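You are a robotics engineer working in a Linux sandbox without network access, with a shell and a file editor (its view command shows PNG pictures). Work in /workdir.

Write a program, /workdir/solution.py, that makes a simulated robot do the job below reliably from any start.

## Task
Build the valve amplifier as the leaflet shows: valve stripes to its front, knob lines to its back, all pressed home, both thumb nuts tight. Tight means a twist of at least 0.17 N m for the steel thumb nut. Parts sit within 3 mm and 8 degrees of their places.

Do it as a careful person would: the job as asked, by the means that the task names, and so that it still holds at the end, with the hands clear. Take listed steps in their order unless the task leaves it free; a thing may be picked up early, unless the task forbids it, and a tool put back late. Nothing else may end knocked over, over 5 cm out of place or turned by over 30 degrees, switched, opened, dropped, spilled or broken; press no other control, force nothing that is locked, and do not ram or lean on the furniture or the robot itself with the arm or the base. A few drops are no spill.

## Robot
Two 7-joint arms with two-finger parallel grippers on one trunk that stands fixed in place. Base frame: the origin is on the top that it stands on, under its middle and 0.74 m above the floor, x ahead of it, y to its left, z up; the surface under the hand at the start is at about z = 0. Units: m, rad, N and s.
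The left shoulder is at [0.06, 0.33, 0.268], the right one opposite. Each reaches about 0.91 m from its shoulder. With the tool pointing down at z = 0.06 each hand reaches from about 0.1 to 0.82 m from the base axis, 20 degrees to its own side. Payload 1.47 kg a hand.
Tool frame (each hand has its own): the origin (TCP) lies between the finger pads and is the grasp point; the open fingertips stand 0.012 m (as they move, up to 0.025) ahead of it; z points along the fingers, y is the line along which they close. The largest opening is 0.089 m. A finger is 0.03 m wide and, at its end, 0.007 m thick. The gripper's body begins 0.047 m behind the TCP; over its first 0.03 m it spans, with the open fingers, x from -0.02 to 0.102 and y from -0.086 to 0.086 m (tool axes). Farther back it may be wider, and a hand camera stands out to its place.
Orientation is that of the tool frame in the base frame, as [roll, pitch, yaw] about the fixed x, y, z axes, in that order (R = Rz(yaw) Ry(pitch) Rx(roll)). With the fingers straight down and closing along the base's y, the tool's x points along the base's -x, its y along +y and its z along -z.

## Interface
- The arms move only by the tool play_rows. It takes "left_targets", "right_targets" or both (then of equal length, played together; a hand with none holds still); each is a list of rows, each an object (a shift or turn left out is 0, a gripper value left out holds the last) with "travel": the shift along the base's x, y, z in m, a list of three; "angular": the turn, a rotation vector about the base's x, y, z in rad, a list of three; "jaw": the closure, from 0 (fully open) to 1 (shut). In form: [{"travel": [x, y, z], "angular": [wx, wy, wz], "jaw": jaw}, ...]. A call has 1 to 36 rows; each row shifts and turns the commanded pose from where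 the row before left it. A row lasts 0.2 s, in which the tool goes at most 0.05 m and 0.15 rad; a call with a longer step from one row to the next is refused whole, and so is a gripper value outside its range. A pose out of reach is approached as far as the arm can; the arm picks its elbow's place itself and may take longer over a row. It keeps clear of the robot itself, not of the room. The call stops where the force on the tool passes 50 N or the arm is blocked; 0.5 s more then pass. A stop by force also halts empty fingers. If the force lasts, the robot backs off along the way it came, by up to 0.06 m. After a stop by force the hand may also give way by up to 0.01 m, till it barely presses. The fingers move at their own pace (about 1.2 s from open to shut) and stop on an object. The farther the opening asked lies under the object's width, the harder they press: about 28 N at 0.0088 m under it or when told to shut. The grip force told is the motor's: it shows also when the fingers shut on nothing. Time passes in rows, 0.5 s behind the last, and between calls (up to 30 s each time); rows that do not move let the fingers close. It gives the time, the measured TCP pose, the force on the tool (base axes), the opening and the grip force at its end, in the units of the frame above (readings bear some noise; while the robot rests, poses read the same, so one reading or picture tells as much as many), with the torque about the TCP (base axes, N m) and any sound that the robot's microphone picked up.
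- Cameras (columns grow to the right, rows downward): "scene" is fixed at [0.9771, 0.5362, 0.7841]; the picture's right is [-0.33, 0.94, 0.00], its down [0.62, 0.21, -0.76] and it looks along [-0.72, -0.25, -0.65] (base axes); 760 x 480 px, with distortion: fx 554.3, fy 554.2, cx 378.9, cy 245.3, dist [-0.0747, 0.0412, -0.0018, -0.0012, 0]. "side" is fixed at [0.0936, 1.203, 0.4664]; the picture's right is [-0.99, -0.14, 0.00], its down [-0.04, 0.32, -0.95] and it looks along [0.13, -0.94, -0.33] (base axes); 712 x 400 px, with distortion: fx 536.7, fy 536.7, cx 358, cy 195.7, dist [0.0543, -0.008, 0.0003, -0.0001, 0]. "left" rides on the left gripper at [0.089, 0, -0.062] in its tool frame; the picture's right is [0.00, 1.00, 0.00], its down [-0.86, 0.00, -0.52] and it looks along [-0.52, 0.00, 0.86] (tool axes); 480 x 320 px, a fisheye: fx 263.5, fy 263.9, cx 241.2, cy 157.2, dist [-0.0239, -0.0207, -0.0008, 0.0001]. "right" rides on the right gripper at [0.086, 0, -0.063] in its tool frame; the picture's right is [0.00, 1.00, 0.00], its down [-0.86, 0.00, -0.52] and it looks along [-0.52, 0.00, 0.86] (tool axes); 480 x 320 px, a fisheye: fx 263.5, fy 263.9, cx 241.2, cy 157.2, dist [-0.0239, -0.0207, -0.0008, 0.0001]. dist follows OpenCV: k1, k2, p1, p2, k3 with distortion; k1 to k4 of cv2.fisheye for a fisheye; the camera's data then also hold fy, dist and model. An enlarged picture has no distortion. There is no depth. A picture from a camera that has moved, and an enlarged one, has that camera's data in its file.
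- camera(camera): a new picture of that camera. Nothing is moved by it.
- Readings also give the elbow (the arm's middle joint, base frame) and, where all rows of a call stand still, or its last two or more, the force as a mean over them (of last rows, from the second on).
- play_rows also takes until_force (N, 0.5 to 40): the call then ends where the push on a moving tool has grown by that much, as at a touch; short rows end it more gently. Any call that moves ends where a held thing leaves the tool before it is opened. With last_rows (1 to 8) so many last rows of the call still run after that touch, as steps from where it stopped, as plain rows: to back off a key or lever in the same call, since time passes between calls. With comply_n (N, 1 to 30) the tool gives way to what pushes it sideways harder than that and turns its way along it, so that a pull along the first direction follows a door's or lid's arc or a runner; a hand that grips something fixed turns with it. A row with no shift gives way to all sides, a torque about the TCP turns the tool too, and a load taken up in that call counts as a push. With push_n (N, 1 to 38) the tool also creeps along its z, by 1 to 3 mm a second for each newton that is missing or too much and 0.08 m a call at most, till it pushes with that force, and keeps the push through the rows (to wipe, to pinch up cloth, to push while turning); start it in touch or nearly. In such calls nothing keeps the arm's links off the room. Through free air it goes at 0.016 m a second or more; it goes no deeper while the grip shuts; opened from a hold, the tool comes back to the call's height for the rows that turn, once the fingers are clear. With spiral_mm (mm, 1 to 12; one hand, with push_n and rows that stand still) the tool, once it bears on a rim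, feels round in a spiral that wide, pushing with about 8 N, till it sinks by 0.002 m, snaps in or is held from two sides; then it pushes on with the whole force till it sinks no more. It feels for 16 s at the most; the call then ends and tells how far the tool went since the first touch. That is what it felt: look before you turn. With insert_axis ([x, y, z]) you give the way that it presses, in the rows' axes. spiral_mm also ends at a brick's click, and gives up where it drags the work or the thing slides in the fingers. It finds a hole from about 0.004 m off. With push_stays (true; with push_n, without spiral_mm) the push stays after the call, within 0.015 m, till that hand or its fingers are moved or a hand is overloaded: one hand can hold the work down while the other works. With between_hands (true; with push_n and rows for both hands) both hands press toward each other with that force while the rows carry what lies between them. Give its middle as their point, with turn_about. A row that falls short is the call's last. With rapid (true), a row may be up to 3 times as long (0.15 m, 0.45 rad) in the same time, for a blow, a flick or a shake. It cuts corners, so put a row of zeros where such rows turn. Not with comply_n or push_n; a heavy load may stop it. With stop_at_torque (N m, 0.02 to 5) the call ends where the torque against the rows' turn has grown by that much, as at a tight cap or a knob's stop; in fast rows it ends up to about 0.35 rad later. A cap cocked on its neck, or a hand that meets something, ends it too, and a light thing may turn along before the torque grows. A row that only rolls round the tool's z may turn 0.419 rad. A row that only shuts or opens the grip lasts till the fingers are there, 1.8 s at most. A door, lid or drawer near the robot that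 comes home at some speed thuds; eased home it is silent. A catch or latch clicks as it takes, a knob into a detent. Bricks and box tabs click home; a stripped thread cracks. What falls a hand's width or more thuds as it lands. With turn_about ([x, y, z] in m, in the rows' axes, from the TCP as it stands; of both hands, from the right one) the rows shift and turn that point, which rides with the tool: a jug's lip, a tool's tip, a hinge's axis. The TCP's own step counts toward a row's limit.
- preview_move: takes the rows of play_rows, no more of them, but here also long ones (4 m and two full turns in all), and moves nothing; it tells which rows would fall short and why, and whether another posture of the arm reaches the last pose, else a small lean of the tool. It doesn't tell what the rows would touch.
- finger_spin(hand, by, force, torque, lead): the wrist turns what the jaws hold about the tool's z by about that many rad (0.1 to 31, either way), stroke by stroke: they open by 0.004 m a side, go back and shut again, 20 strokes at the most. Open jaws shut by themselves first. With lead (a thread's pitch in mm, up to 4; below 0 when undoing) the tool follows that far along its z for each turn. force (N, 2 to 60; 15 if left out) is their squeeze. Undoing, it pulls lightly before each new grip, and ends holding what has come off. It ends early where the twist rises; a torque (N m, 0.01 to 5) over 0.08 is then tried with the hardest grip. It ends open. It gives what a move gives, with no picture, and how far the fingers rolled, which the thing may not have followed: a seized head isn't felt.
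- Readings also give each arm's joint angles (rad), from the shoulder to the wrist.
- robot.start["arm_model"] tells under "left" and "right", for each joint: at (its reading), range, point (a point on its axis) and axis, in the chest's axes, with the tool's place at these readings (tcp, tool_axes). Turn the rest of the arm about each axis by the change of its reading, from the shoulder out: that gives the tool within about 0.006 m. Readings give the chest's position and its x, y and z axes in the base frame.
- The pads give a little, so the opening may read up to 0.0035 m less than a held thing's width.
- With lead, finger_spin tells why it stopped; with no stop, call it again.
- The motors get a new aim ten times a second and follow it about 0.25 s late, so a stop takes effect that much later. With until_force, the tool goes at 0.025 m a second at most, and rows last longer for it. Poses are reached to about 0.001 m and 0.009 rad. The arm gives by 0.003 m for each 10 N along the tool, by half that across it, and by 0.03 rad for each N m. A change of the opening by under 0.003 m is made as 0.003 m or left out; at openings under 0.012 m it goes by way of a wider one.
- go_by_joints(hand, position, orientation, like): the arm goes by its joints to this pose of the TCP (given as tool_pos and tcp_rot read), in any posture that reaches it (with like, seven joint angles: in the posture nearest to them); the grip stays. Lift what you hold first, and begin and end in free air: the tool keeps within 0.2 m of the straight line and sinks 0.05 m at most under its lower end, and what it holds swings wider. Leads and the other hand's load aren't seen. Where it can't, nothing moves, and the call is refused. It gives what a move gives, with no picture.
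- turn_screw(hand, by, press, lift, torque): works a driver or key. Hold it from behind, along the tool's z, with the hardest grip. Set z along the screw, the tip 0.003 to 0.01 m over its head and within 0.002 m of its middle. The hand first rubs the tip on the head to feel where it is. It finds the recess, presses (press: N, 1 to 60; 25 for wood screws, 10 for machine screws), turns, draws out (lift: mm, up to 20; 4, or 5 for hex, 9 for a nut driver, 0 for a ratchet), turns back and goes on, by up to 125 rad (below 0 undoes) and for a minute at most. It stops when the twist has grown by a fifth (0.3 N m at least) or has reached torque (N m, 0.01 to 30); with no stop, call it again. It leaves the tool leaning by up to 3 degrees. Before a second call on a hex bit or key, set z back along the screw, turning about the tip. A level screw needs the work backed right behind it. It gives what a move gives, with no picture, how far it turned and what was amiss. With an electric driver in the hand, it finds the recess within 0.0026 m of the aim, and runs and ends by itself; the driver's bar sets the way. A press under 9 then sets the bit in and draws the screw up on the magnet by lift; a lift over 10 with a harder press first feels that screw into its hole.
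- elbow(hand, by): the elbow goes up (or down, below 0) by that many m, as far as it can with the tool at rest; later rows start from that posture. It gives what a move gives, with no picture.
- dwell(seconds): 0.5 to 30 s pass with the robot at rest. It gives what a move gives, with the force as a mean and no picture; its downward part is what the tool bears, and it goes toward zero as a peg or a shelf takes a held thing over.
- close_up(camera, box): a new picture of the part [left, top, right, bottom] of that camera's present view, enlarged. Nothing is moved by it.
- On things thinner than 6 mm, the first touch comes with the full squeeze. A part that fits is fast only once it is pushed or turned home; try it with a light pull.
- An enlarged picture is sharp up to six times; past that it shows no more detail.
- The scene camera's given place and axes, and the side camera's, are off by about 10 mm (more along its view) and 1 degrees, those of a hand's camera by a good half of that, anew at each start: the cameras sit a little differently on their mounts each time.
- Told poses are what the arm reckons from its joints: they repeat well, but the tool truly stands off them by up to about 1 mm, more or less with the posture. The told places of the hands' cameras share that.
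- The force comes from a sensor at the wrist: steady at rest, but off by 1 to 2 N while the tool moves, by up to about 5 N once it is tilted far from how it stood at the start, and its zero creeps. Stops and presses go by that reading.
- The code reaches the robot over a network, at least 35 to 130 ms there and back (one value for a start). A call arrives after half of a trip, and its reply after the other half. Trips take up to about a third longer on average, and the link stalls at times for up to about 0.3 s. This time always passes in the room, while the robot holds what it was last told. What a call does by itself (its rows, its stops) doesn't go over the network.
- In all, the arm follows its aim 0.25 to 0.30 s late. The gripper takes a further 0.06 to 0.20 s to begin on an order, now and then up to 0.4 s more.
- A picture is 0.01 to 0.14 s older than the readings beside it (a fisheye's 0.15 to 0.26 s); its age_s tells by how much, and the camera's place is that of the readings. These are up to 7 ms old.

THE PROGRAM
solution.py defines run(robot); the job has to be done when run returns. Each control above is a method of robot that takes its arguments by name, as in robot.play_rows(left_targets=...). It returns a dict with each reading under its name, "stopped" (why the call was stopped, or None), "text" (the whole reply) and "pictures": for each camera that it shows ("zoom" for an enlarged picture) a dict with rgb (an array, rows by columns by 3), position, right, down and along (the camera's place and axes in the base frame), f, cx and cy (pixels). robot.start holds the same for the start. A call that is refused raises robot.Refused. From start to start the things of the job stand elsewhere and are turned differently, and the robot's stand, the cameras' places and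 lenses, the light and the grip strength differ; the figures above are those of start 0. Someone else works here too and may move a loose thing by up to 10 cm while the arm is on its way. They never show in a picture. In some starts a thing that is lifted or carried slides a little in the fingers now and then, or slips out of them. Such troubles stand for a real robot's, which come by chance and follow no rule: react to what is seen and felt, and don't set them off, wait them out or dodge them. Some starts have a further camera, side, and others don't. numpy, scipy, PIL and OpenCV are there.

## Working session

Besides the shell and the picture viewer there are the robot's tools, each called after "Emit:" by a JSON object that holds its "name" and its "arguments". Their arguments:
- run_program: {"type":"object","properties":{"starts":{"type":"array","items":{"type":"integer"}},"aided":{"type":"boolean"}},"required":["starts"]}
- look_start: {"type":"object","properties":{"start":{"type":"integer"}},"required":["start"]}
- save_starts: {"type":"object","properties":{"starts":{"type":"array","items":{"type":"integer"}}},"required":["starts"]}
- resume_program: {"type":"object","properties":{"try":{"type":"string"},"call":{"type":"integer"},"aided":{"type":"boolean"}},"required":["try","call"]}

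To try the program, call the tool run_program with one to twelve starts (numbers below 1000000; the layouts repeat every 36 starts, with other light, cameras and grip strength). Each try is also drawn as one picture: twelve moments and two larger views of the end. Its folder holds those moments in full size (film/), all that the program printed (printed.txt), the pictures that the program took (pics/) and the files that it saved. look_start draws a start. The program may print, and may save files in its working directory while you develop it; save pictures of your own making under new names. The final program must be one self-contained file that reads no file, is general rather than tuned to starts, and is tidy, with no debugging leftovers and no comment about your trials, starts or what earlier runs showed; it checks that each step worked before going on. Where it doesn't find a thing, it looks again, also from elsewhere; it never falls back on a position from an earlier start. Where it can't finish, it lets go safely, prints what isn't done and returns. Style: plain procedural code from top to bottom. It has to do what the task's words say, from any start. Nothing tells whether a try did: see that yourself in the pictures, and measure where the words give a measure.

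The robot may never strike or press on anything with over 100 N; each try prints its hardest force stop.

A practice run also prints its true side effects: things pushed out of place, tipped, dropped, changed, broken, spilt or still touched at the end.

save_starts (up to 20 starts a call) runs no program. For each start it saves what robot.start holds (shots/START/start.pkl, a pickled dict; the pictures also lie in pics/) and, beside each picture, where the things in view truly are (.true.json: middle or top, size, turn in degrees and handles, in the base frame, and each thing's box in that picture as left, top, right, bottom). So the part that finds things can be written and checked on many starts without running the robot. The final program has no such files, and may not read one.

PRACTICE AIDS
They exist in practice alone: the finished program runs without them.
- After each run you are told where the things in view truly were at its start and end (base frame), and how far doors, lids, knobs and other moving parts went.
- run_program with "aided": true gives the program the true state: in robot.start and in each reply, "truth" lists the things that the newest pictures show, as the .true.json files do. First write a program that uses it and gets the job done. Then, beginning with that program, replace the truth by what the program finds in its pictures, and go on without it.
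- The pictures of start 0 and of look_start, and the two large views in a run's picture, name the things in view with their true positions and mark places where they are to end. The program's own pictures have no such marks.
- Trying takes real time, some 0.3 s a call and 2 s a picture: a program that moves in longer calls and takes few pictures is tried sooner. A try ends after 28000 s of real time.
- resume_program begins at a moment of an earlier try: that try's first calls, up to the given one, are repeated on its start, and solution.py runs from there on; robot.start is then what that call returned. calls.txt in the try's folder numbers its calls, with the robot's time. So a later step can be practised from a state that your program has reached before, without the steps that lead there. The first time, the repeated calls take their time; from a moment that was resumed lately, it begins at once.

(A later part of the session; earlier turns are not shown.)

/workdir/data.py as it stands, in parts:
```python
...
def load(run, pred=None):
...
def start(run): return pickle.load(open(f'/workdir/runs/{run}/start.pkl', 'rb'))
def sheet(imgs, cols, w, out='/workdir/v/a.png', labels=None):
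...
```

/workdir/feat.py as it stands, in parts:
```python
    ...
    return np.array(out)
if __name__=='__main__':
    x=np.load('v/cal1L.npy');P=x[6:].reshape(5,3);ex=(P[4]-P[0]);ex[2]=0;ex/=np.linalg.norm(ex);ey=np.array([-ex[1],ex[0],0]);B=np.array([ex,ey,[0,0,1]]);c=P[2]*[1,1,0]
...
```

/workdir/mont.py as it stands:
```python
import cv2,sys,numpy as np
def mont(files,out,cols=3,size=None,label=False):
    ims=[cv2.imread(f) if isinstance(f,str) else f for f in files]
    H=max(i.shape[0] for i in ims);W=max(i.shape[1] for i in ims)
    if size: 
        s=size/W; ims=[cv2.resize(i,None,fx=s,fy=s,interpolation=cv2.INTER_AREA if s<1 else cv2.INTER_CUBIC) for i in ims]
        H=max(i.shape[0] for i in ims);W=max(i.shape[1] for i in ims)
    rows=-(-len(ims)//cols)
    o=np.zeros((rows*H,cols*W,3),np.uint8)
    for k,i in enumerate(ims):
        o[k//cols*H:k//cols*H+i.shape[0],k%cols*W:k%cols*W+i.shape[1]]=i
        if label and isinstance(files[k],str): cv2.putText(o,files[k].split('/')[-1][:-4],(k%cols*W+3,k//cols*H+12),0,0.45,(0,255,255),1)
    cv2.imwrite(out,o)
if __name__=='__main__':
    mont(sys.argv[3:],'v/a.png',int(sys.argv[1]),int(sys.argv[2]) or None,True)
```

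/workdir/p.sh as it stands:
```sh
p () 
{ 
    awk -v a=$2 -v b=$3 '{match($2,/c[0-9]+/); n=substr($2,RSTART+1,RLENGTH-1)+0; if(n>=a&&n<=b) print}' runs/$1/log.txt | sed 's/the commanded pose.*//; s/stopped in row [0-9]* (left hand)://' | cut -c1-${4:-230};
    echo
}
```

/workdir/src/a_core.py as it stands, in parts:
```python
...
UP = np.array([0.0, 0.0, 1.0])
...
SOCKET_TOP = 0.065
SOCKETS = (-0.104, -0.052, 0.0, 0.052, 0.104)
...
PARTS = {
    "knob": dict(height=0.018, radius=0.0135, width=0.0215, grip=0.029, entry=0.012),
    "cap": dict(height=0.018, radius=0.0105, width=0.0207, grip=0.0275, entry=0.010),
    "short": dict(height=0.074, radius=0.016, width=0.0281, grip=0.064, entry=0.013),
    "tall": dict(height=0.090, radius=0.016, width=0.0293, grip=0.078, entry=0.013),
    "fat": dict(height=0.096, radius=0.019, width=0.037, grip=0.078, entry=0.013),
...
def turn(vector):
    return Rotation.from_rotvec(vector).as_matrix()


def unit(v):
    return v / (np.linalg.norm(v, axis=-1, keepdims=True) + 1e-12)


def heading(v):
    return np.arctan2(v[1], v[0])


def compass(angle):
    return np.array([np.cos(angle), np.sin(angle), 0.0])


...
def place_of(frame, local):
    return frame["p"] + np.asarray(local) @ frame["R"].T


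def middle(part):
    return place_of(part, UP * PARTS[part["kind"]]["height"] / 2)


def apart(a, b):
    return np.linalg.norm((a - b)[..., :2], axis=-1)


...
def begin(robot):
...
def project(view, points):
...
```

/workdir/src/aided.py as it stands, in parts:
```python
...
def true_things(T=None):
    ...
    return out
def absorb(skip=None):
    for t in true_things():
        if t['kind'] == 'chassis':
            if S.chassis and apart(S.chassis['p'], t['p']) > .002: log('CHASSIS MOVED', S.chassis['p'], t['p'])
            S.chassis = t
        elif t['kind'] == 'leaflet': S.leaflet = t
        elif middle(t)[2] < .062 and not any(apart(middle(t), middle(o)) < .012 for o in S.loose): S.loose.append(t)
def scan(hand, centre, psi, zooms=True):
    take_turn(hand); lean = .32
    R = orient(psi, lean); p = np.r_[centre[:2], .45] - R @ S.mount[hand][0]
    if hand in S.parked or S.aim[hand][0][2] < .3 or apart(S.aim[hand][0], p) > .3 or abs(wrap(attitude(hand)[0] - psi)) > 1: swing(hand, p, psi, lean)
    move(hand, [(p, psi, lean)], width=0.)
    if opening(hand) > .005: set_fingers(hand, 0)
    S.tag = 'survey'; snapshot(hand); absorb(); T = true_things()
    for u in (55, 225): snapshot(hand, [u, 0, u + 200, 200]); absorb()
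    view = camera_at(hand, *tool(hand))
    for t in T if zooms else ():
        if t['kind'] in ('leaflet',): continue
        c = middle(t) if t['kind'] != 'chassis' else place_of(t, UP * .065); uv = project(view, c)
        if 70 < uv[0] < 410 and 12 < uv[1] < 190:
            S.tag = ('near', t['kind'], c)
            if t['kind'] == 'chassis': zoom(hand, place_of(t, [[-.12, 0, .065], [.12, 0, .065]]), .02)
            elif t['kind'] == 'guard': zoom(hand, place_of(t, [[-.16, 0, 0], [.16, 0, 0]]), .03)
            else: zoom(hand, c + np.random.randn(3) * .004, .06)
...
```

View /workdir/v/a.png

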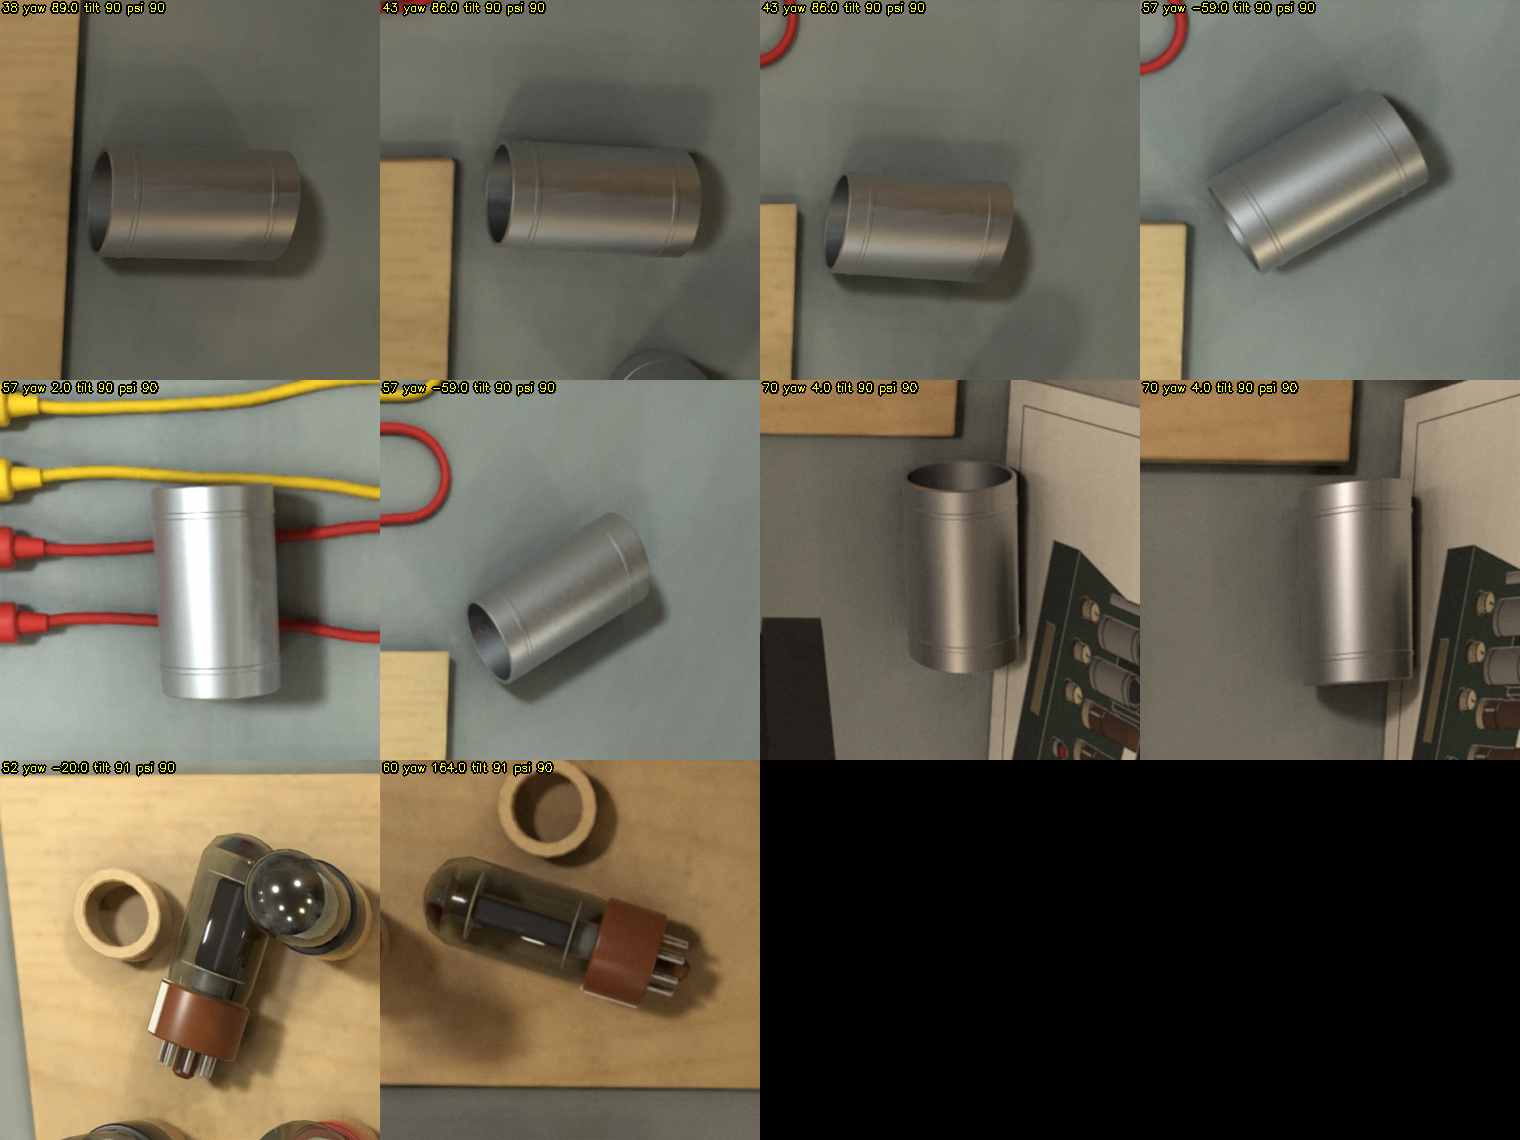

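```bash
cd /workdir
cat > src/b_vision.py <<'EOF'


# ---------------------------------------------------------------- outlines
# An outline is an array of short strokes, each a point on an edge and a second one just along it.

def strokes(points, directions):
    return np.stack([points, points + 1e-4 * unit(directions)], -2)


def ring(x, y, z, radius, step=0.0008):
    angles = np.linspace(0, 2 * np.pi, max(10, int(2 * np.pi * radius / step)), endpoint=False)
    out = np.c_[np.cos(angles), np.sin(angles), 0 * angles]
    return strokes(np.array([x, y, z]) + radius * out, np.cross(UP, out))


def line(a, b, step=0.0015):
    a, b = np.array(a), np.array(b)
    count = int(np.linalg.norm(b - a) / step) + 1
    return strokes(a + np.outer((np.arange(count) + 0.5) / count, b - a), b - a)


def frame_lines(x0, x1, y0, y1, z, step=0.0015):
    corners = [(x0, y0, z), (x1, y0, z), (x1, y1, z), (x0, y1, z)]
    return np.vstack([line(corners[k - 1], corners[k], step) for k in range(4)])


def lathe(profile):
    """Points and normals on a grid over a turned surface, given as (z, r) from the foot up."""
    corners = np.array(profile)
    rows = []
    for a, b in zip(corners[:-1], corners[1:]):
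        normal = unit(np.array([a[1] - b[1], b[0] - a[0]]))
        rows += [np.r_[point, normal] for point in np.linspace(a, b, int(np.linalg.norm(b - a) / 0.001) + 2)]
    z, r, up, out = np.array(rows).T[..., None, None]
    angles = np.linspace(0, 2 * np.pi, 72, endpoint=False)
    radial = np.c_[np.cos(angles), np.sin(angles), 0 * angles]
    return r * radial + z * UP, out * radial + up * UP


def silhouette(surface, eye):
    points, normals = surface
    facing = ((eye - points) * normals).sum(-1)
    found = []
    for axis in (0, 1):
        beyond = np.roll(facing, -1, axis)
        crossing = facing * beyond < 0
        crossing[-1] &= axis == 1
        share = (facing[crossing] / (facing - beyond)[crossing])[:, None]
        p, n = (v[crossing] + share * (np.roll(v, -1, axis)[crossing] - v[crossing]) for v in surface)
        found.append(strokes(p, np.cross(n, eye - p)))
    return np.vstack(found)


def outline(kind, eye):
    """The edges of a thing that show from a point, in the thing's own frame."""
    edges = EDGES[kind]
    if kind not in PROFILES:
        return edges
    edges = np.vstack([edges, silhouette(SURFACES[kind], eye)])
    ray = edges[:, :1] + unit(eye - edges[:, :1]) * np.array([1, 2, 4, 7, 11, 16, 24, 34])[:, None] * 1e-3
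    z, r = np.array(PROFILES[kind]).T
    inside = np.hypot(ray[..., 0], ray[..., 1]) < np.interp(ray[..., 2], z, r, 0, 0) - 0.0003
    return edges[~inside.any(1)]


def local(frame, points):
    return (points - frame["p"]) @ frame["R"]


def visible_edges(view, part, spacing=4.0):
    """The part's outline in a view, thinned to a stroke every few pixels, less what is hidden."""
    edges = outline(part["kind"], local(part, view["at"]))
    points = place_of(part, edges[:, 0])
    uv = project(view, points)
    height, width = view["rgb"].shape[:2]
    keep = ((uv > 3) & (uv < [width - 4, height - 4])).all(1)
    for corners in view.get("screens", ()):
        keep &= ~behind(view, corners, points, uv)
    cells = (uv[keep] // spacing) @ [1, 1000]
    return edges[keep][np.unique(cells, return_index=True)[1]]


def behind(view, corners, points, uv):
    """Which points are hidden by the convex solid with these corners."""
    hull = cv2.convexHull(np.clip(project(view, corners), -3000, 3000).astype(np.float32), clockwise=False)[:, 0]
    sides = unit(np.roll(hull, -1, 0) - hull)
    depth = (sides[:, 0] * (uv[:, None, 1] - hull[:, 1]) - sides[:, 1] * (uv[:, None, 0] - hull[:, 0])).min(1)
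    return (depth > -2) & (np.linalg.norm(points - view["at"], axis=1)
                           > np.linalg.norm(corners - view["at"], axis=1).min())


# ---------------------------------------------------------------- fitting outlines to pictures

def edge_field(view):
    """For each pixel the doubled direction across its edge, as long as the edge is clear (0 to 1)."""
    if "field" not in view:
        image = cv2.GaussianBlur(view["rgb"].astype(np.float32), (0, 0), 1.0)
        gx, gy = cv2.Sobel(image, -1, 1, 0) / 8, cv2.Sobel(image, -1, 0, 1) / 8
        doubled = np.dstack([(gx * gx - gy * gy).sum(2), (2 * gx * gy).sum(2)])
        doubled = cv2.GaussianBlur(doubled, (0, 0), 0.6)
        energy = np.linalg.norm(doubled, axis=2)
        slope = np.sqrt(energy)
        ridge = np.maximum(slope - 0.8 * cv2.GaussianBlur(slope, (0, 0), 3), 0)
        floor = 0.8 * np.quantile(slope, 0.3) + 0.004 * image.mean(2)
        clarity = ridge / (cv2.dilate(ridge, np.ones((3, 3))) + floor)
        view["field"] = doubled * (clarity / (energy + 1e-9))[..., None]
    return view["field"]


def pixels_at(image, uv):
    uv = uv.astype(np.float32)
    return cv2.remap(image, uv[..., 0], uv[..., 1], cv2.INTER_LINEAR, borderMode=cv2.BORDER_REPLICATE)


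def in_picture(view, part, edges):
    """Where strokes fall in a picture, and the directions across them."""
    uv = project(view, place_of(part, edges))
    along = unit(uv[:, 1] - uv[:, 0])
    return uv[:, 0], np.c_[-along[:, 1], along[:, 0]]


def responses(view, uv, across, offsets):
    """How clearly an edge runs the way of each stroke, at offsets across it."""
    field = pixels_at(edge_field(view), uv[:, None] + offsets[:, None] * across[:, None])
    doubled = np.c_[across[:, 0] ** 2 - across[:, 1] ** 2, 2 * across[:, 0] * across[:, 1]]
    return np.maximum(3 * (field * doubled[:, None]).sum(2) - 2 * np.linalg.norm(field, axis=2), 0)


def pixel_size(view, p):
    return np.linalg.norm(p - view["at"]) / view["f"]


def refine(scene, spread, reach):
    """Finds the parameters that draw outlines onto edges; scene(x) lists the (view, thing) pairs."""
    spread = np.array(spread, float)
    x = np.zeros(len(spread))
    for round_ in range(12):
        pairs = scene(x * spread)
        nudged = [scene((x + 1e-3 * e) * spread) for e in np.eye(len(x))]
        if round_ % 4 == 0:
            outlines = [visible_edges(view, part) for view, part in pairs]
        normal, pull = np.eye(len(x)), -x
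        for k, ((view, part), edges) in enumerate(zip(pairs, outlines)):
            if len(edges) < 8:
                continue
            uv, across = in_picture(view, part, edges)
            width = np.clip(reach * 0.75 ** round_ / pixel_size(view, part["p"]), 1.3, 20)
            offsets = np.arange(-int(2.5 * width), int(2.5 * width) + 1.0)
            votes = responses(view, uv, across, offsets) ** 2 * np.exp(-0.5 * (offsets / width) ** 2)
            total = votes.sum(1) + 1e-6
            weight = total / (total + 0.4) / (1.5 * width) ** 2
            slopes = np.array([((project(n[k][0], place_of(n[k][1], edges[:, 0])) - uv) * across).sum(1)
                               for n in nudged]) / 1e-3
            normal += (slopes * weight) @ slopes.T
            pull += (slopes * weight) @ (votes @ offsets / total) * 1.3
        x = x + np.linalg.solve(normal, pull)
    return x * spread


def agreement(view, part):
    """The share of the part's outline that the picture bears out."""
    edges = visible_edges(view, part)
    if len(edges) < 20:
        return 0.0
    uv, across = in_picture(view, part, edges)
    slack = max(1.0, 0.0003 / pixel_size(view, part["p"]))
    return float(responses(view, uv, across, np.linspace(-slack, slack, 5)).max(1).mean())


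def shifted(part, shift, rotation=(0, 0, 0)):
    """The part moved, and turned about its middle."""
    R = turn(rotation)
    pivot = middle(part) if part["kind"] in PARTS else part["p"]
    return dict(part, p=pivot + R @ (part["p"] - pivot) + shift, R=R @ part["R"])
EOF
cat > src/models.py <<'EOF'


def dome(z, radius, height):
    return [(z + height * np.sin(a), radius * np.cos(a)) for a in np.linspace(0, np.pi / 2, 7)]


def chassis_edges(D):
    edges = []
    for x in SOCKETS:
        edges += [ring(x, 0, SOCKET_TOP, D['hole'])]
        edges += [ring(x, 0, SOCKET_TOP - D['rimz'], D['rim'], 0.0015)]
        edges += [ring(x + D['pc'] * np.cos(a), D['pc'] * np.sin(a), SOCKET_TOP, D['pin']) for a in np.pi / 8 + np.arange(8) * np.pi / 4]
    return np.vstack(edges)
DIM = dict(hole=.0043, rim=.017, rimz=0., pc=.0087, pin=.0014)
PROFILES, SURFACES = {}, {}
EDGES = dict(chassis=chassis_edges(DIM))
EOF
cat > off.py <<'EOF'
"""offline harness: exec the sources, give helpers"""
import sys, time
from data import *
def boot(*files):
    G = sys.modules['__main__'].__dict__
    for f in ('a_core', 'b_vision') + files: exec(compile(open(f'/workdir/src/{f}.py').read(), f, 'exec'), G)
    src = open('/workdir/src/aided.py').read(); exec(src[:src.index('def absorb')], G)
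    G['log'] = print
    return G
class Fake:
    class Refused(Exception): pass
    def __init__(s, run): s.start = start(run)
def draw(view, parts, G=None, col=(0, 255, 0), img=None):
    G = sys.modules['__main__'].__dict__
    img = view['rgb'].copy() if img is None else img
    for p in parts:
        e = G['visible_edges'](view, p)
        if len(e):
            for u, v in G['project'](view, G['place_of'](p, e[:, 0])): img[int(round(v)), int(round(u))] = col
    return img
RUNS = [f'015_start{s}' for s in (36, 38, 39, 42, 43, 51, 52, 55, 57, 60, 62, 70)]
EOF
cat > t1.py <<'EOF'
from off import *
boot('models')
run = '015_start39'; begin(Fake(run))
V = load(run, lambda d: d['tag'] == 'calib')
ch = [t for t in true_things(V[0]['truth']) if t['kind'] == 'chassis'][0]
out = []
for v in V:
    F = edge_field(v); out.append(draw(v, [ch]))
for v in V[:2]:
    F = v['field']; out.append(cv2.cvtColor(np.dstack([np.degrees(np.arctan2(F[..., 1], F[..., 0])) / 2 % 180, 200 + 0 * F[..., 0], 255 * np.linalg.norm(F, axis=2)]).astype(np.uint8), cv2.COLOR_HSV2RGB))
sheet(out, 4, 400)
EOF
python3 t1.py
```

```text
(no output)
```

View /workdir/v/a.png

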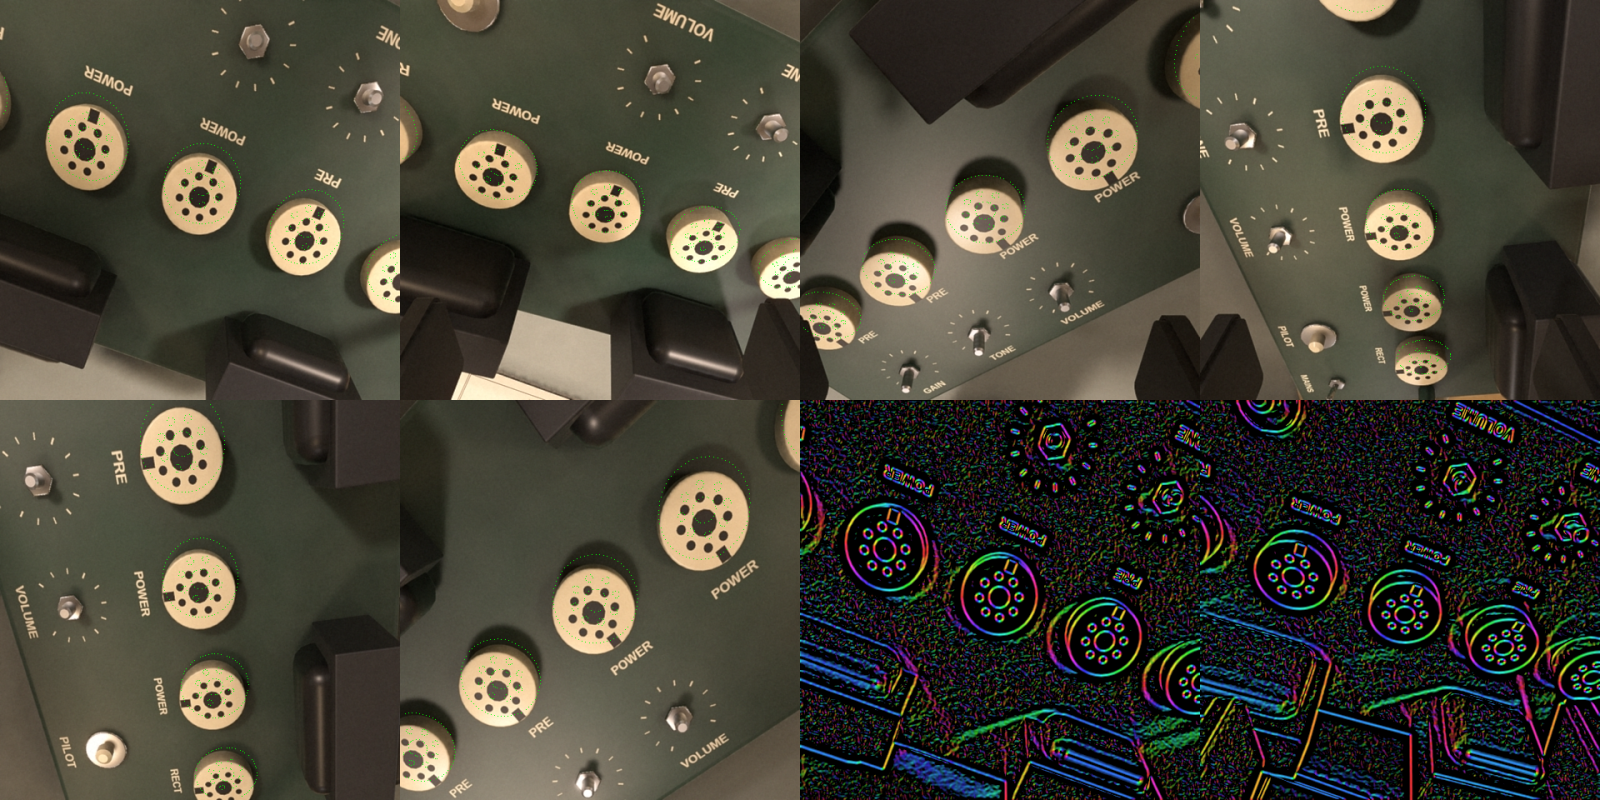

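```bash
cd /workdir; python3 - <<'EOF'
s=open('src/b_vision.py').read()
s=s.replace("floor = 0.8 * np.quantile(slope, 0.3) + 0.004 * image.mean(2)","floor = 1.2 * np.quantile(slope, 0.3) + 0.004 * image.mean(2)")
s+='''

def likeness_maps(view, slack):
    """For eight directions: how much more than others it has an edge within slack pixels."""
    if view.get("slack") != slack:
        field = cv2.GaussianBlur(edge_field(view), (0, 0), 0.8)
        length = np.linalg.norm(field, axis=2)
        disc = cv2.getStructuringElement(cv2.MORPH_ELLIPSE, (2 * slack + 1, 2 * slack + 1))
        maps = np.array([cv2.dilate(np.maximum(2 * field @ compass(a)[:2].astype(np.float32) - length, 0), disc)
                         for a in np.arange(8) * np.pi / 4])
        maps = np.array([cv2.GaussianBlur(m, (0, 0), 0.6 * slack) for m in maps - maps.mean(0)])
        maps[:, [0, -1]] = maps[:, :, [0, -1]] = 0
        view["maps"], view["slack"] = maps, slack
    return view["maps"]


def likeness(view, part, shifts, slack, count=80):
    """How well the part's outline lies on edges after each of the shifts."""
    edges = visible_edges(view, part, 3.0, shifts)
    if len(edges) < 12:
        return np.zeros(len(shifts))
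    edges = edges[np.random.default_rng(0).permutation(len(edges))[:count]]
    across = in_picture(view, part, edges)[1]
    maps = likeness_maps(view, slack)
    height, width = maps.shape[1:]
    direction = np.round(heading(across.T) * 8 / np.pi).astype(int) % 8
    uv = project(view, place_of(part, edges[:, 0]).astype(np.float32) + shifts[:, None].astype(np.float32)) + 0.5
    u, v = np.clip(uv[..., 0], 0, width - 1).astype(int), np.clip(uv[..., 1], 0, height - 1).astype(int)
    return maps.take((direction * height + v) * width + u).mean(1)


def grid(reach, step, axes=np.eye(3)[:2]):
    ticks = np.arange(-reach, reach + step / 2, step)
    return np.stack(np.meshgrid(ticks, ticks), -1).reshape(-1, 2) @ axes


def peaks(scores, places, count, gap):
    """The indices of the best scores whose places lie apart."""
    scores, found = np.array(scores), []
    while len(found) < count and scores.max(initial=0) > 0:
        found.append(scores.argmax())
        scores[np.linalg.norm(places - places[found[-1]], axis=1) < gap] = 0
    return found


def fit(view, part, spread, reach):
    """Refines a pose; spread tells how far it may be off along and round the base's axes."""
    x = refine(lambda x: [(view, shifted(part, x[:3], x[3:]))], np.maximum(spread, 1e-6), reach)
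    part = shifted(part, x[:3], x[3:])
    return dict(part, score=agreement(view, part))


def locate(view, guesses, reach, spread, tries=3):
    """The best fit within reach of any of the guessed poses."""
    step = max(reach / 14, 0.0006)
    shifts = grid(reach, step)
    slack = int(np.clip(round(step / pixel_size(view, guesses[0]["p"])), 2, 8))
    scores = np.concatenate([likeness(view, guess, shifts, slack, 120) for guess in guesses])
    poses = [(guess, shift) for guess in guesses for shift in shifts]
    places = np.vstack([np.c_[shifts + guess["p"], np.tile(0.02 * guess["R"][:, 2], (len(shifts), 1))]
                        for guess in guesses])
    fits = [fit(view, shifted(*poses[k]), spread, 1.5 * step) for k in peaks(scores, places, tries, 3 * step)]
    return max(fits, key=lambda part: part["score"], default=dict(guesses[0], score=0.0))
'''
s=s.replace('''def visible_edges(view, part, spacing=4.0):''','''def visible_edges(view, part, spacing=4.0, shifts=None):''')
s=s.replace('''    keep = ((uv > 3) & (uv < [width - 4, height - 4])).all(1)
''','''    border = 3 if shifts is None else -np.abs(shifts).max() / pixel_size(view, part["p"])
    keep = ((uv > border) & (uv < [width - 1 - border, height - 1 - border])).all(1)
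''').replace("@ [1, 1000]","@ [1, 10000]")
open('src/b_vision.py','w').write(s)
EOF
cat > t1.py <<'EOF'
from off import *
boot('models')
def rectify(v, ch, z, x0, x1, y0, y1, res):
    X, Y = np.meshgrid(np.arange(x0, x1, res), np.arange(y1, y0, -res))
    uv = project(v, place_of(ch, np.dstack([X, Y, 0 * X + z]))).astype(np.float32)
    return cv2.remap(v['rgb'], uv[..., 0], uv[..., 1], cv2.INTER_CUBIC)
out = []
for run in RUNS[:3]:
    begin(Fake(run))
    V = load(run, lambda d: d['tag'] == 'calib')
    ch = [t for t in true_things(V[0]['truth']) if t['kind'] == 'chassis'][0]
    for v in V:
        t0 = time.time()
        c = locate(v, [ch], .014, [.003, .003, .004, .01, .01, .02])
        c = fit(v, c, [.003, .003, .004, .01, .01, .02], .0005)
        print(run, (place_of(c, [0, 0, .065]) - place_of(ch, [0, 0, .065])).round(4), Rotation.from_matrix(c['R'] @ ch['R'].T).as_rotvec().round(4), round(c['score'], 2), round(time.time() - t0, 2))
        if run == RUNS[2] and v is V[0]:
            out.append(rectify(v, c, .065, -.02, .02, -.02, .02, .00005)); out.append(rectify(v, c, .052, -.02, .02, -.082, -.042, .00005))
for im in out:
    for k in range(0, 800, 100): cv2.line(im, (k, 0), (k, 799), (0, 255, 255), 1); cv2.line(im, (0, k), (799, k), (0, 255, 255), 1)
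sheet(out, 2, 800)
EOF
python3 t1.py
```

```text
015_start36 [-0.0021 -0.0043 -0.0005] [0.011  0.0332 0.0075] 0.81 0.1
015_start36 [-0.001  -0.0047 -0.0004] [0.0029 0.0513 0.0095] 0.72 0.09
015_start36 [0.0054 0.0013 0.    ] [-0.0015 -0.056   0.0018] 0.74 0.09
015_start36 [-0.0033  0.0036 -0.0012] [-0.0022 -0.0031  0.004 ] 0.82 0.09
015_start36 [-0.0028  0.0051 -0.0006] [ 0.0004 -0.0049  0.0048] 0.83 0.09
015_start36 [ 0.0057  0.0006 -0.0003] [ 0.0038 -0.0418  0.0021] 0.79 0.09
015_start38 [-0.0042  0.0008 -0.0033] [0.0074 0.0326 0.0105] 0.83 0.08
015_start38 [-0.0033  0.0002 -0.0035] [0.0076 0.0555 0.0118] 0.76 0.07
015_start38 [ 0.001  -0.0025 -0.0035] [-0.0081 -0.0521  0.0065] 0.74 0.07
015_start38 [ 0.0014  0.0022 -0.0043] [0.002  0.0024 0.0093] 0.83 0.07
015_start38 [ 0.0026  0.0033 -0.004 ] [0.0004 0.0033 0.0092] 0.85 0.09
015_start38 [ 0.0011 -0.0042 -0.0043] [ 0.0026 -0.0405  0.0064] 0.83 0.09
015_start39 [0.0044 0.0009 0.0042] [ 0.0116  0.0323 -0.004 ] 0.85 0.08
015_start39 [0.0033 0.0002 0.0052] [ 0.0041  0.0361 -0.0036] 0.83 0.08
015_start39 [-0.0023  0.0018  0.0053] [ 0.0152 -0.0417 -0.0106] 0.77 0.08
015_start39 [-0.001  -0.0035  0.005 ] [-0.0093 -0.0134 -0.0084] 0.81 0.08
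015_start39 [-0.0007 -0.005   0.003 ] [-0.0284 -0.0102 -0.0078] 0.84 0.08
015_start39 [-0.0031  0.0024  0.0044] [ 0.0198 -0.0427 -0.0105] 0.81 0.09
```

View /workdir/v/a.png

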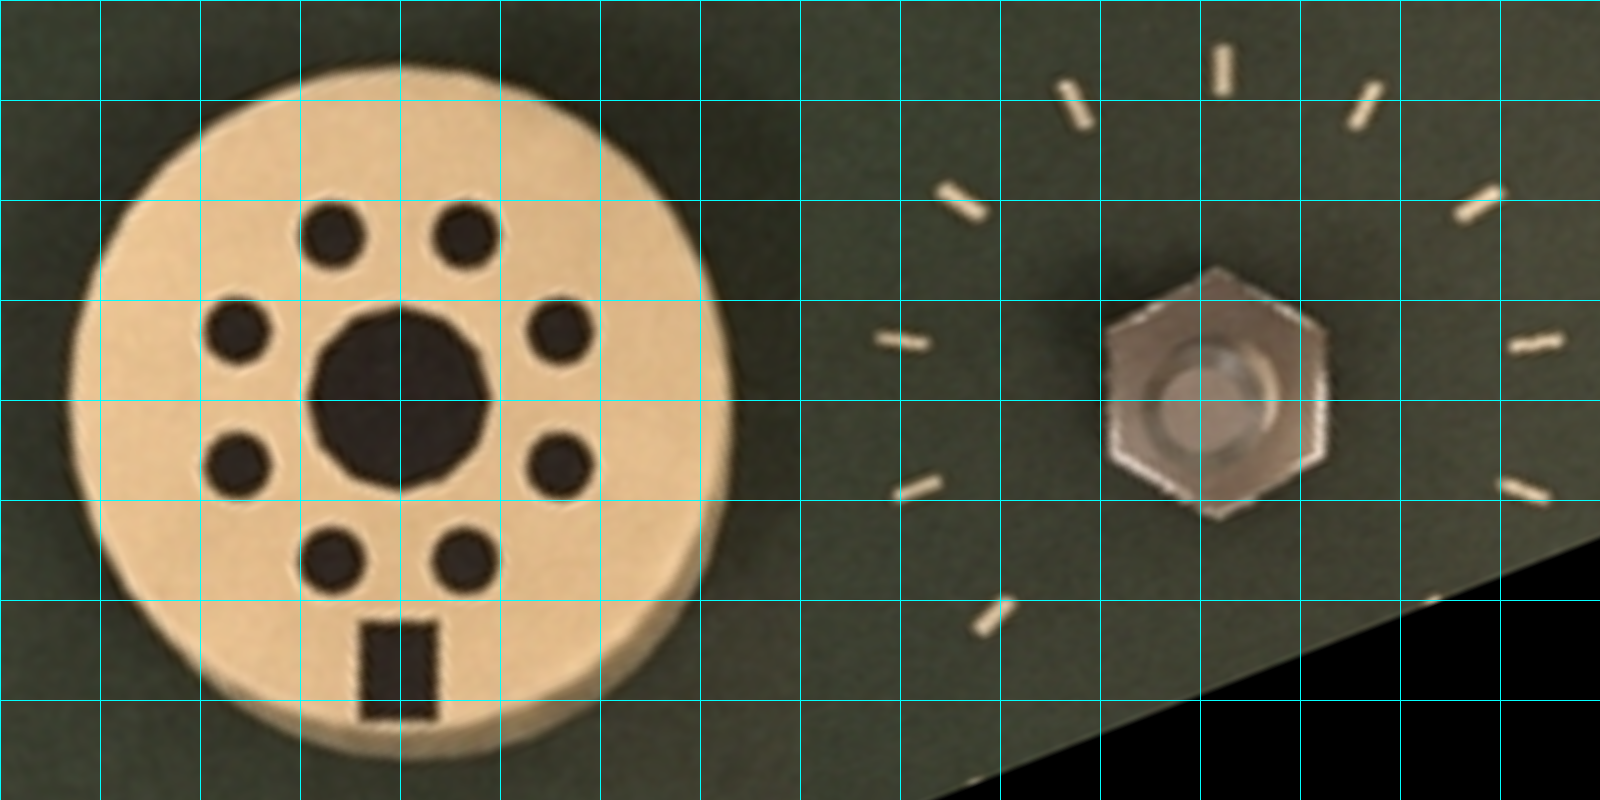

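```bash
cd /workdir; python3 mont.py 3 520 runs/010_start1/s0.png runs/010_start1/s1.png runs/010_start1/s2.png
```

```text
(no output)
```

View /workdir/v/a.png

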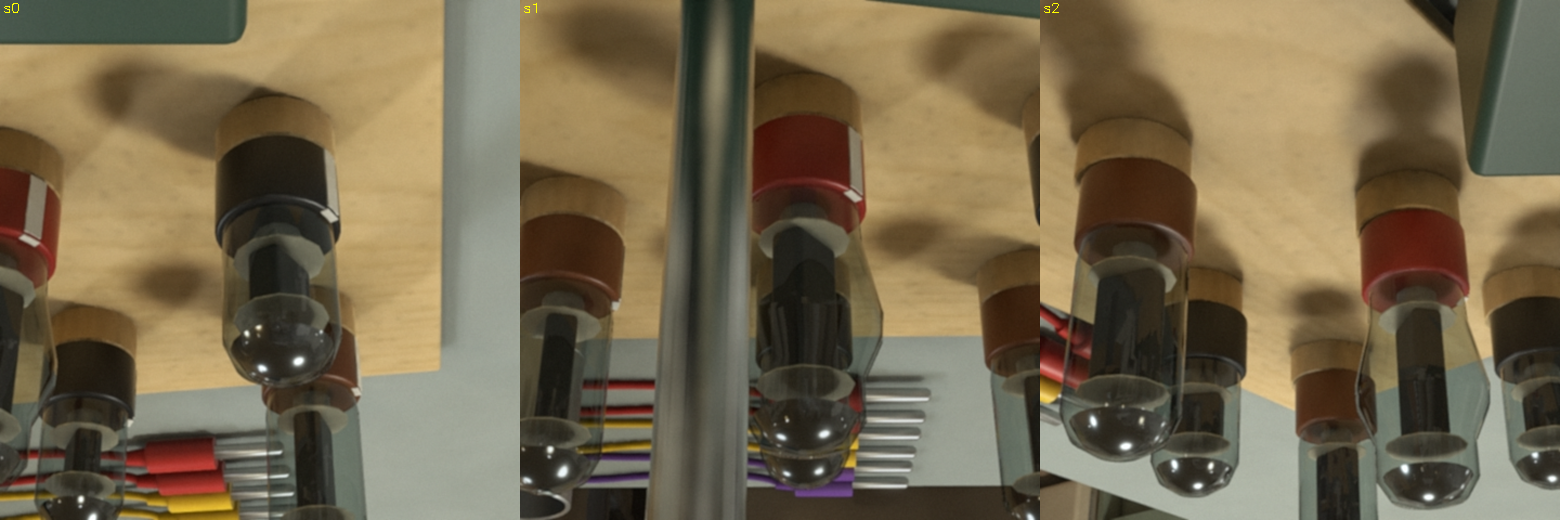

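```bash
cd /workdir; cat > src/models.py <<'EOF'


def dome(z, radius, height):
    return [(z + height * np.sin(a), radius * np.cos(a)) for a in np.linspace(0, np.pi / 2, 7)]


def chassis_edges(D):
    edges = []
    for k in range(-2, 3):
        x = k * .052
        edges += [ring(x, 0, SOCKET_TOP, D['hole']), ring(x, 0, SOCKET_TOP - D['rimz'], D['rim'], 0.0015)]
        edges += [ring(x + D['pc'] * np.cos(a), D['pc'] * np.sin(a), SOCKET_TOP, D['pin']) for a in np.pi / 8 + np.arange(8) * np.pi / 4]
        edges += [frame_lines(x - .002, x + .002, -D['key1'], -D['key0'], SOCKET_TOP, .001)]
    for x in (D['d0'], D['d1'], D['d2']):
        for a in np.radians(np.arange(-45, 226, 27)):
            for s in (-D['tickw'], D['tickw']):
                c = np.array([x, D['row'], D['deck']]) + s * compass(a + np.pi / 2)
                edges += [line(c + .015 * compass(a), c + .0172 * compass(a), .001)]
    edges += [ring(D['px'], D['py'], D['pz'], D['pr'])]
    edges += [frame_lines(-D['L'], D['L'], -D['W'], D['W'], D['Z'], .004)]
    for x in (-D['post'], D['post']):
        edges += [ring(x, 0, D['sh'], D['shr']), ring(x, 0, D['pt'], D['ptr'])]
    return np.vstack(edges)
DIM = dict(chassis=dict(hole=.0046, rim=.0164, rimz=0., pc=.00875, pin=.00165, key0=.011, key1=.016, d0=-.105, d1=-.0525, d2=0., row=-.062, deck=.052, tickw=.0004,
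    px=.078, py=-.062, pz=.055, pr=.011, L=.159, W=.094, Z=.051, post=.145, sh=.155, shr=.0055, pt=.169, ptr=.0025))
PROFILES, SURFACES = {}, {}
EDGES = dict(chassis=chassis_edges(DIM['chassis']))
def rebuild(kind):
    D = DIM[kind]
    if kind == 'chassis': EDGES[kind] = chassis_edges(D)
EOF
cat > learn.py <<'EOF'
import sys
from scipy.spatial import cKDTree
import numpy as np
def learn(kind, items, spread, free, rounds=4, dimsd=.002):
    """items: list of [view, part, prior_part]; joint GN over dims"""
    G = sys.modules['__main__']
    D = G.DIM[kind]; spread = np.maximum(np.array(spread, float), 1e-6)
    for it in range(rounds):
        data = []
        for item in items:
            view, part, prior = item
            edges = G.visible_edges(view, part)
            if len(edges) < 20: continue
            uv, ac = G.in_picture(view, part, edges)
            width = 2.2 if it < rounds - 2 else 1.4
            off = np.arange(-5, 5.01, .5); votes = G.responses(view, uv, ac, off) ** 2 * np.exp(-.5 * (off / width) ** 2) / 2
            tot = votes.sum(1) + 1e-6; w = tot / (tot + .4); r = votes @ off / tot * 1.3
            J = np.array([((G.project(view, G.place_of(G.shifted(part, e[:3], e[3:]), edges[:, 0])) - uv) * ac).sum(1) / 1e-3 for e in np.diag(spread) * 1e-3]).T
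            x0 = np.r_[G.shifted(part, 0)['p'] - prior['p'], G.Rotation.from_matrix(part['R'] @ prior['R'].T).as_rotvec()] / spread
            data.append(dict(item=item, uv=uv, ac=ac, w=w / 4, r=r, J=J, x0=np.clip(x0, -5, 5), K=[], edges=edges))
        for name in free:
            eps = 5e-5; D[name] += eps; G.rebuild(kind)
            for d in data:
                view, part, _ = d['item']
                e = G.outline(kind, G.local(part, view['at']))
                dist, j = cKDTree(e[:, 0]).query(d['edges'][:, 0])
                uv2, ac2 = G.in_picture(view, part, e[j])
                k = ((uv2 - d['uv']) * G.unit(ac2 * np.sign((ac2 * d['ac']).sum(1))[:, None] + d['ac'])).sum(1) / eps * dimsd
                k[(abs((ac2 * d['ac']).sum(1)) < .9) | (dist > .0011) | (abs(k) > 4 * dimsd / G.pixel_size(view, part['p']))] = 0
                d['K'].append(k)
            D[name] -= eps
        G.rebuild(kind)
        A = np.eye(len(free)) * 3; b = np.zeros(len(free))
        for d in data:
            K = np.array(d['K']).T.reshape(len(d['w']), len(free)); J = d['J']; w = d['w'][:, None]
            d['Hi'] = np.linalg.inv(J.T @ (w * J) + np.eye(6)); d['B'] = J.T @ (w * K); d['g'] = J.T @ (d['w'] * d['r']) - d['x0']
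            A += K.T @ (w * K) - d['B'].T @ d['Hi'] @ d['B']; b += K.T @ (d['w'] * d['r']) - d['B'].T @ d['Hi'] @ d['g']
        step = np.clip(np.linalg.solve(A, b), -.4, .4)
        for n, s in zip(free, step): D[n] += s * dimsd
        G.rebuild(kind)
        for d in data:
            x = d['Hi'] @ (d['g'] - d['B'] @ step) * spread
            d['item'][1] = G.shifted(d['item'][1], x[:3], x[3:])
    sd = np.sqrt(np.diag(np.linalg.inv(A))) * dimsd
    print(kind, len(data), 'score', np.mean([G.agreement(*d['item'][:2]) for d in data]).round(3), ' '.join(f'{n}={D[n]*1000:.2f}({s*1000:.2f})' for n, s in zip(free, sd)))
EOF
cat > t1.py <<'EOF'
from off import *
from learn import learn
boot('models')
items = []
for run in RUNS:
    begin(Fake(run))
    V = load(run, lambda d: d['tag'] == 'calib' or d['tag'][:2] == ('near', 'chassis'))
    for v in V:
        ch = [t for t in true_things(v['truth']) if t['kind'] == 'chassis'][0]
        c = locate(v, [ch], .014, [.003, .003, .004, .01, .01, .02]); items.append([v, c, ch])
free = [k for k in DIM['chassis']]
learn('chassis', items, [.01, .01, .01, .02, .02, .02], free, 6)
learn('chassis', items, [.01, .01, .01, .02, .02, .02], free, 4)
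for v, c, ch in items[:14]: print(v['tag'][0], (place_of(c, [0, 0, .065]) - place_of(ch, [0, 0, .065])).round(4), Rotation.from_matrix(c['R'] @ ch['R'].T).as_rotvec().round(4), round(agreement(v, c), 2))
sheet([draw(v, [c]) for v, c, _ in items[:3]], 3, 600)
EOF
time python3 t1.py
```

```text
chassis 101 score 0.766 hole=4.43(0.01) rim=16.42(0.01) rimz=0.41(0.02) pc=8.72(0.01) pin=1.63(0.01) key0=10.99(0.04) key1=16.04(0.08) d0=-104.70(0.11) d1=-52.03(0.04) d2=0.89(0.04) row=-61.99(0.03) deck=52.52(0.08) tickw=0.10(0.02) px=77.97(0.06) py=-61.99(0.05) pz=54.64(0.10) pr=11.27(0.03) L=159.68(0.09) W=94.55(0.04) Z=49.69(0.09) post=145.48(0.30) sh=152.73(0.56) shr=6.08(0.25) pt=167.57(0.83) ptr=2.21(0.31)
chassis 101 score 0.766 hole=4.43(0.01) rim=16.42(0.01) rimz=0.41(0.02) pc=8.72(0.01) pin=1.63(0.01) key0=10.99(0.04) key1=16.03(0.08) d0=-104.60(0.12) d1=-51.92(0.04) d2=0.95(0.04) row=-61.96(0.03) deck=52.74(0.08) tickw=0.10(0.02) px=77.96(0.06) py=-61.99(0.05) pz=54.65(0.10) pr=11.27(0.03) L=159.66(0.09) W=94.54(0.04) Z=49.70(0.09) post=145.50(0.30) sh=152.66(0.56) shr=6.09(0.24) pt=167.57(0.84) ptr=2.20(0.31)
near [-0.0024  0.0063  0.0015] [ 0.0121 -0.0098  0.001 ] 0.72
near [ 0.0036 -0.0047  0.0019] [-0.0142 -0.0086  0.0064] 0.72
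c [-0.0022 -0.0043  0.0008] [0.0001 0.0143 0.0053] 0.83
c [-0.0012 -0.0047  0.0002] [-0.0001  0.0023  0.005 ] 0.71
c [0.0055 0.0013 0.0003] [-0.0053 -0.0052  0.0039] 0.75
c [-0.0033  0.0041  0.    ] [ 0.0043 -0.0041  0.0041] 0.76
c [-0.0028  0.0051  0.0004] [ 0.0068 -0.0087  0.0046] 0.83
c [0.0059 0.0006 0.0005] [-0.0066 -0.0129  0.0045] 0.82
near [ 0.0039  0.0044 -0.0029] [ 0.0142 -0.014   0.0042] 0.71
near [-0.0041 -0.0048 -0.0018] [-0.0091  0.004   0.0067] 0.71
c [-0.0042  0.0008 -0.0028] [0.0044 0.0221 0.0095] 0.85
c [-0.0034  0.0002 -0.0033] [0.0055 0.0143 0.0105] 0.76
c [ 0.0011 -0.0026 -0.0031] [-0.0083  0.0001  0.0082] 0.72
c [ 0.0014  0.0024 -0.0035] [ 0.0041 -0.0107  0.01  ] 0.73
real	0m34.852s
user	0m33.873s
sys	0m1.051s
```

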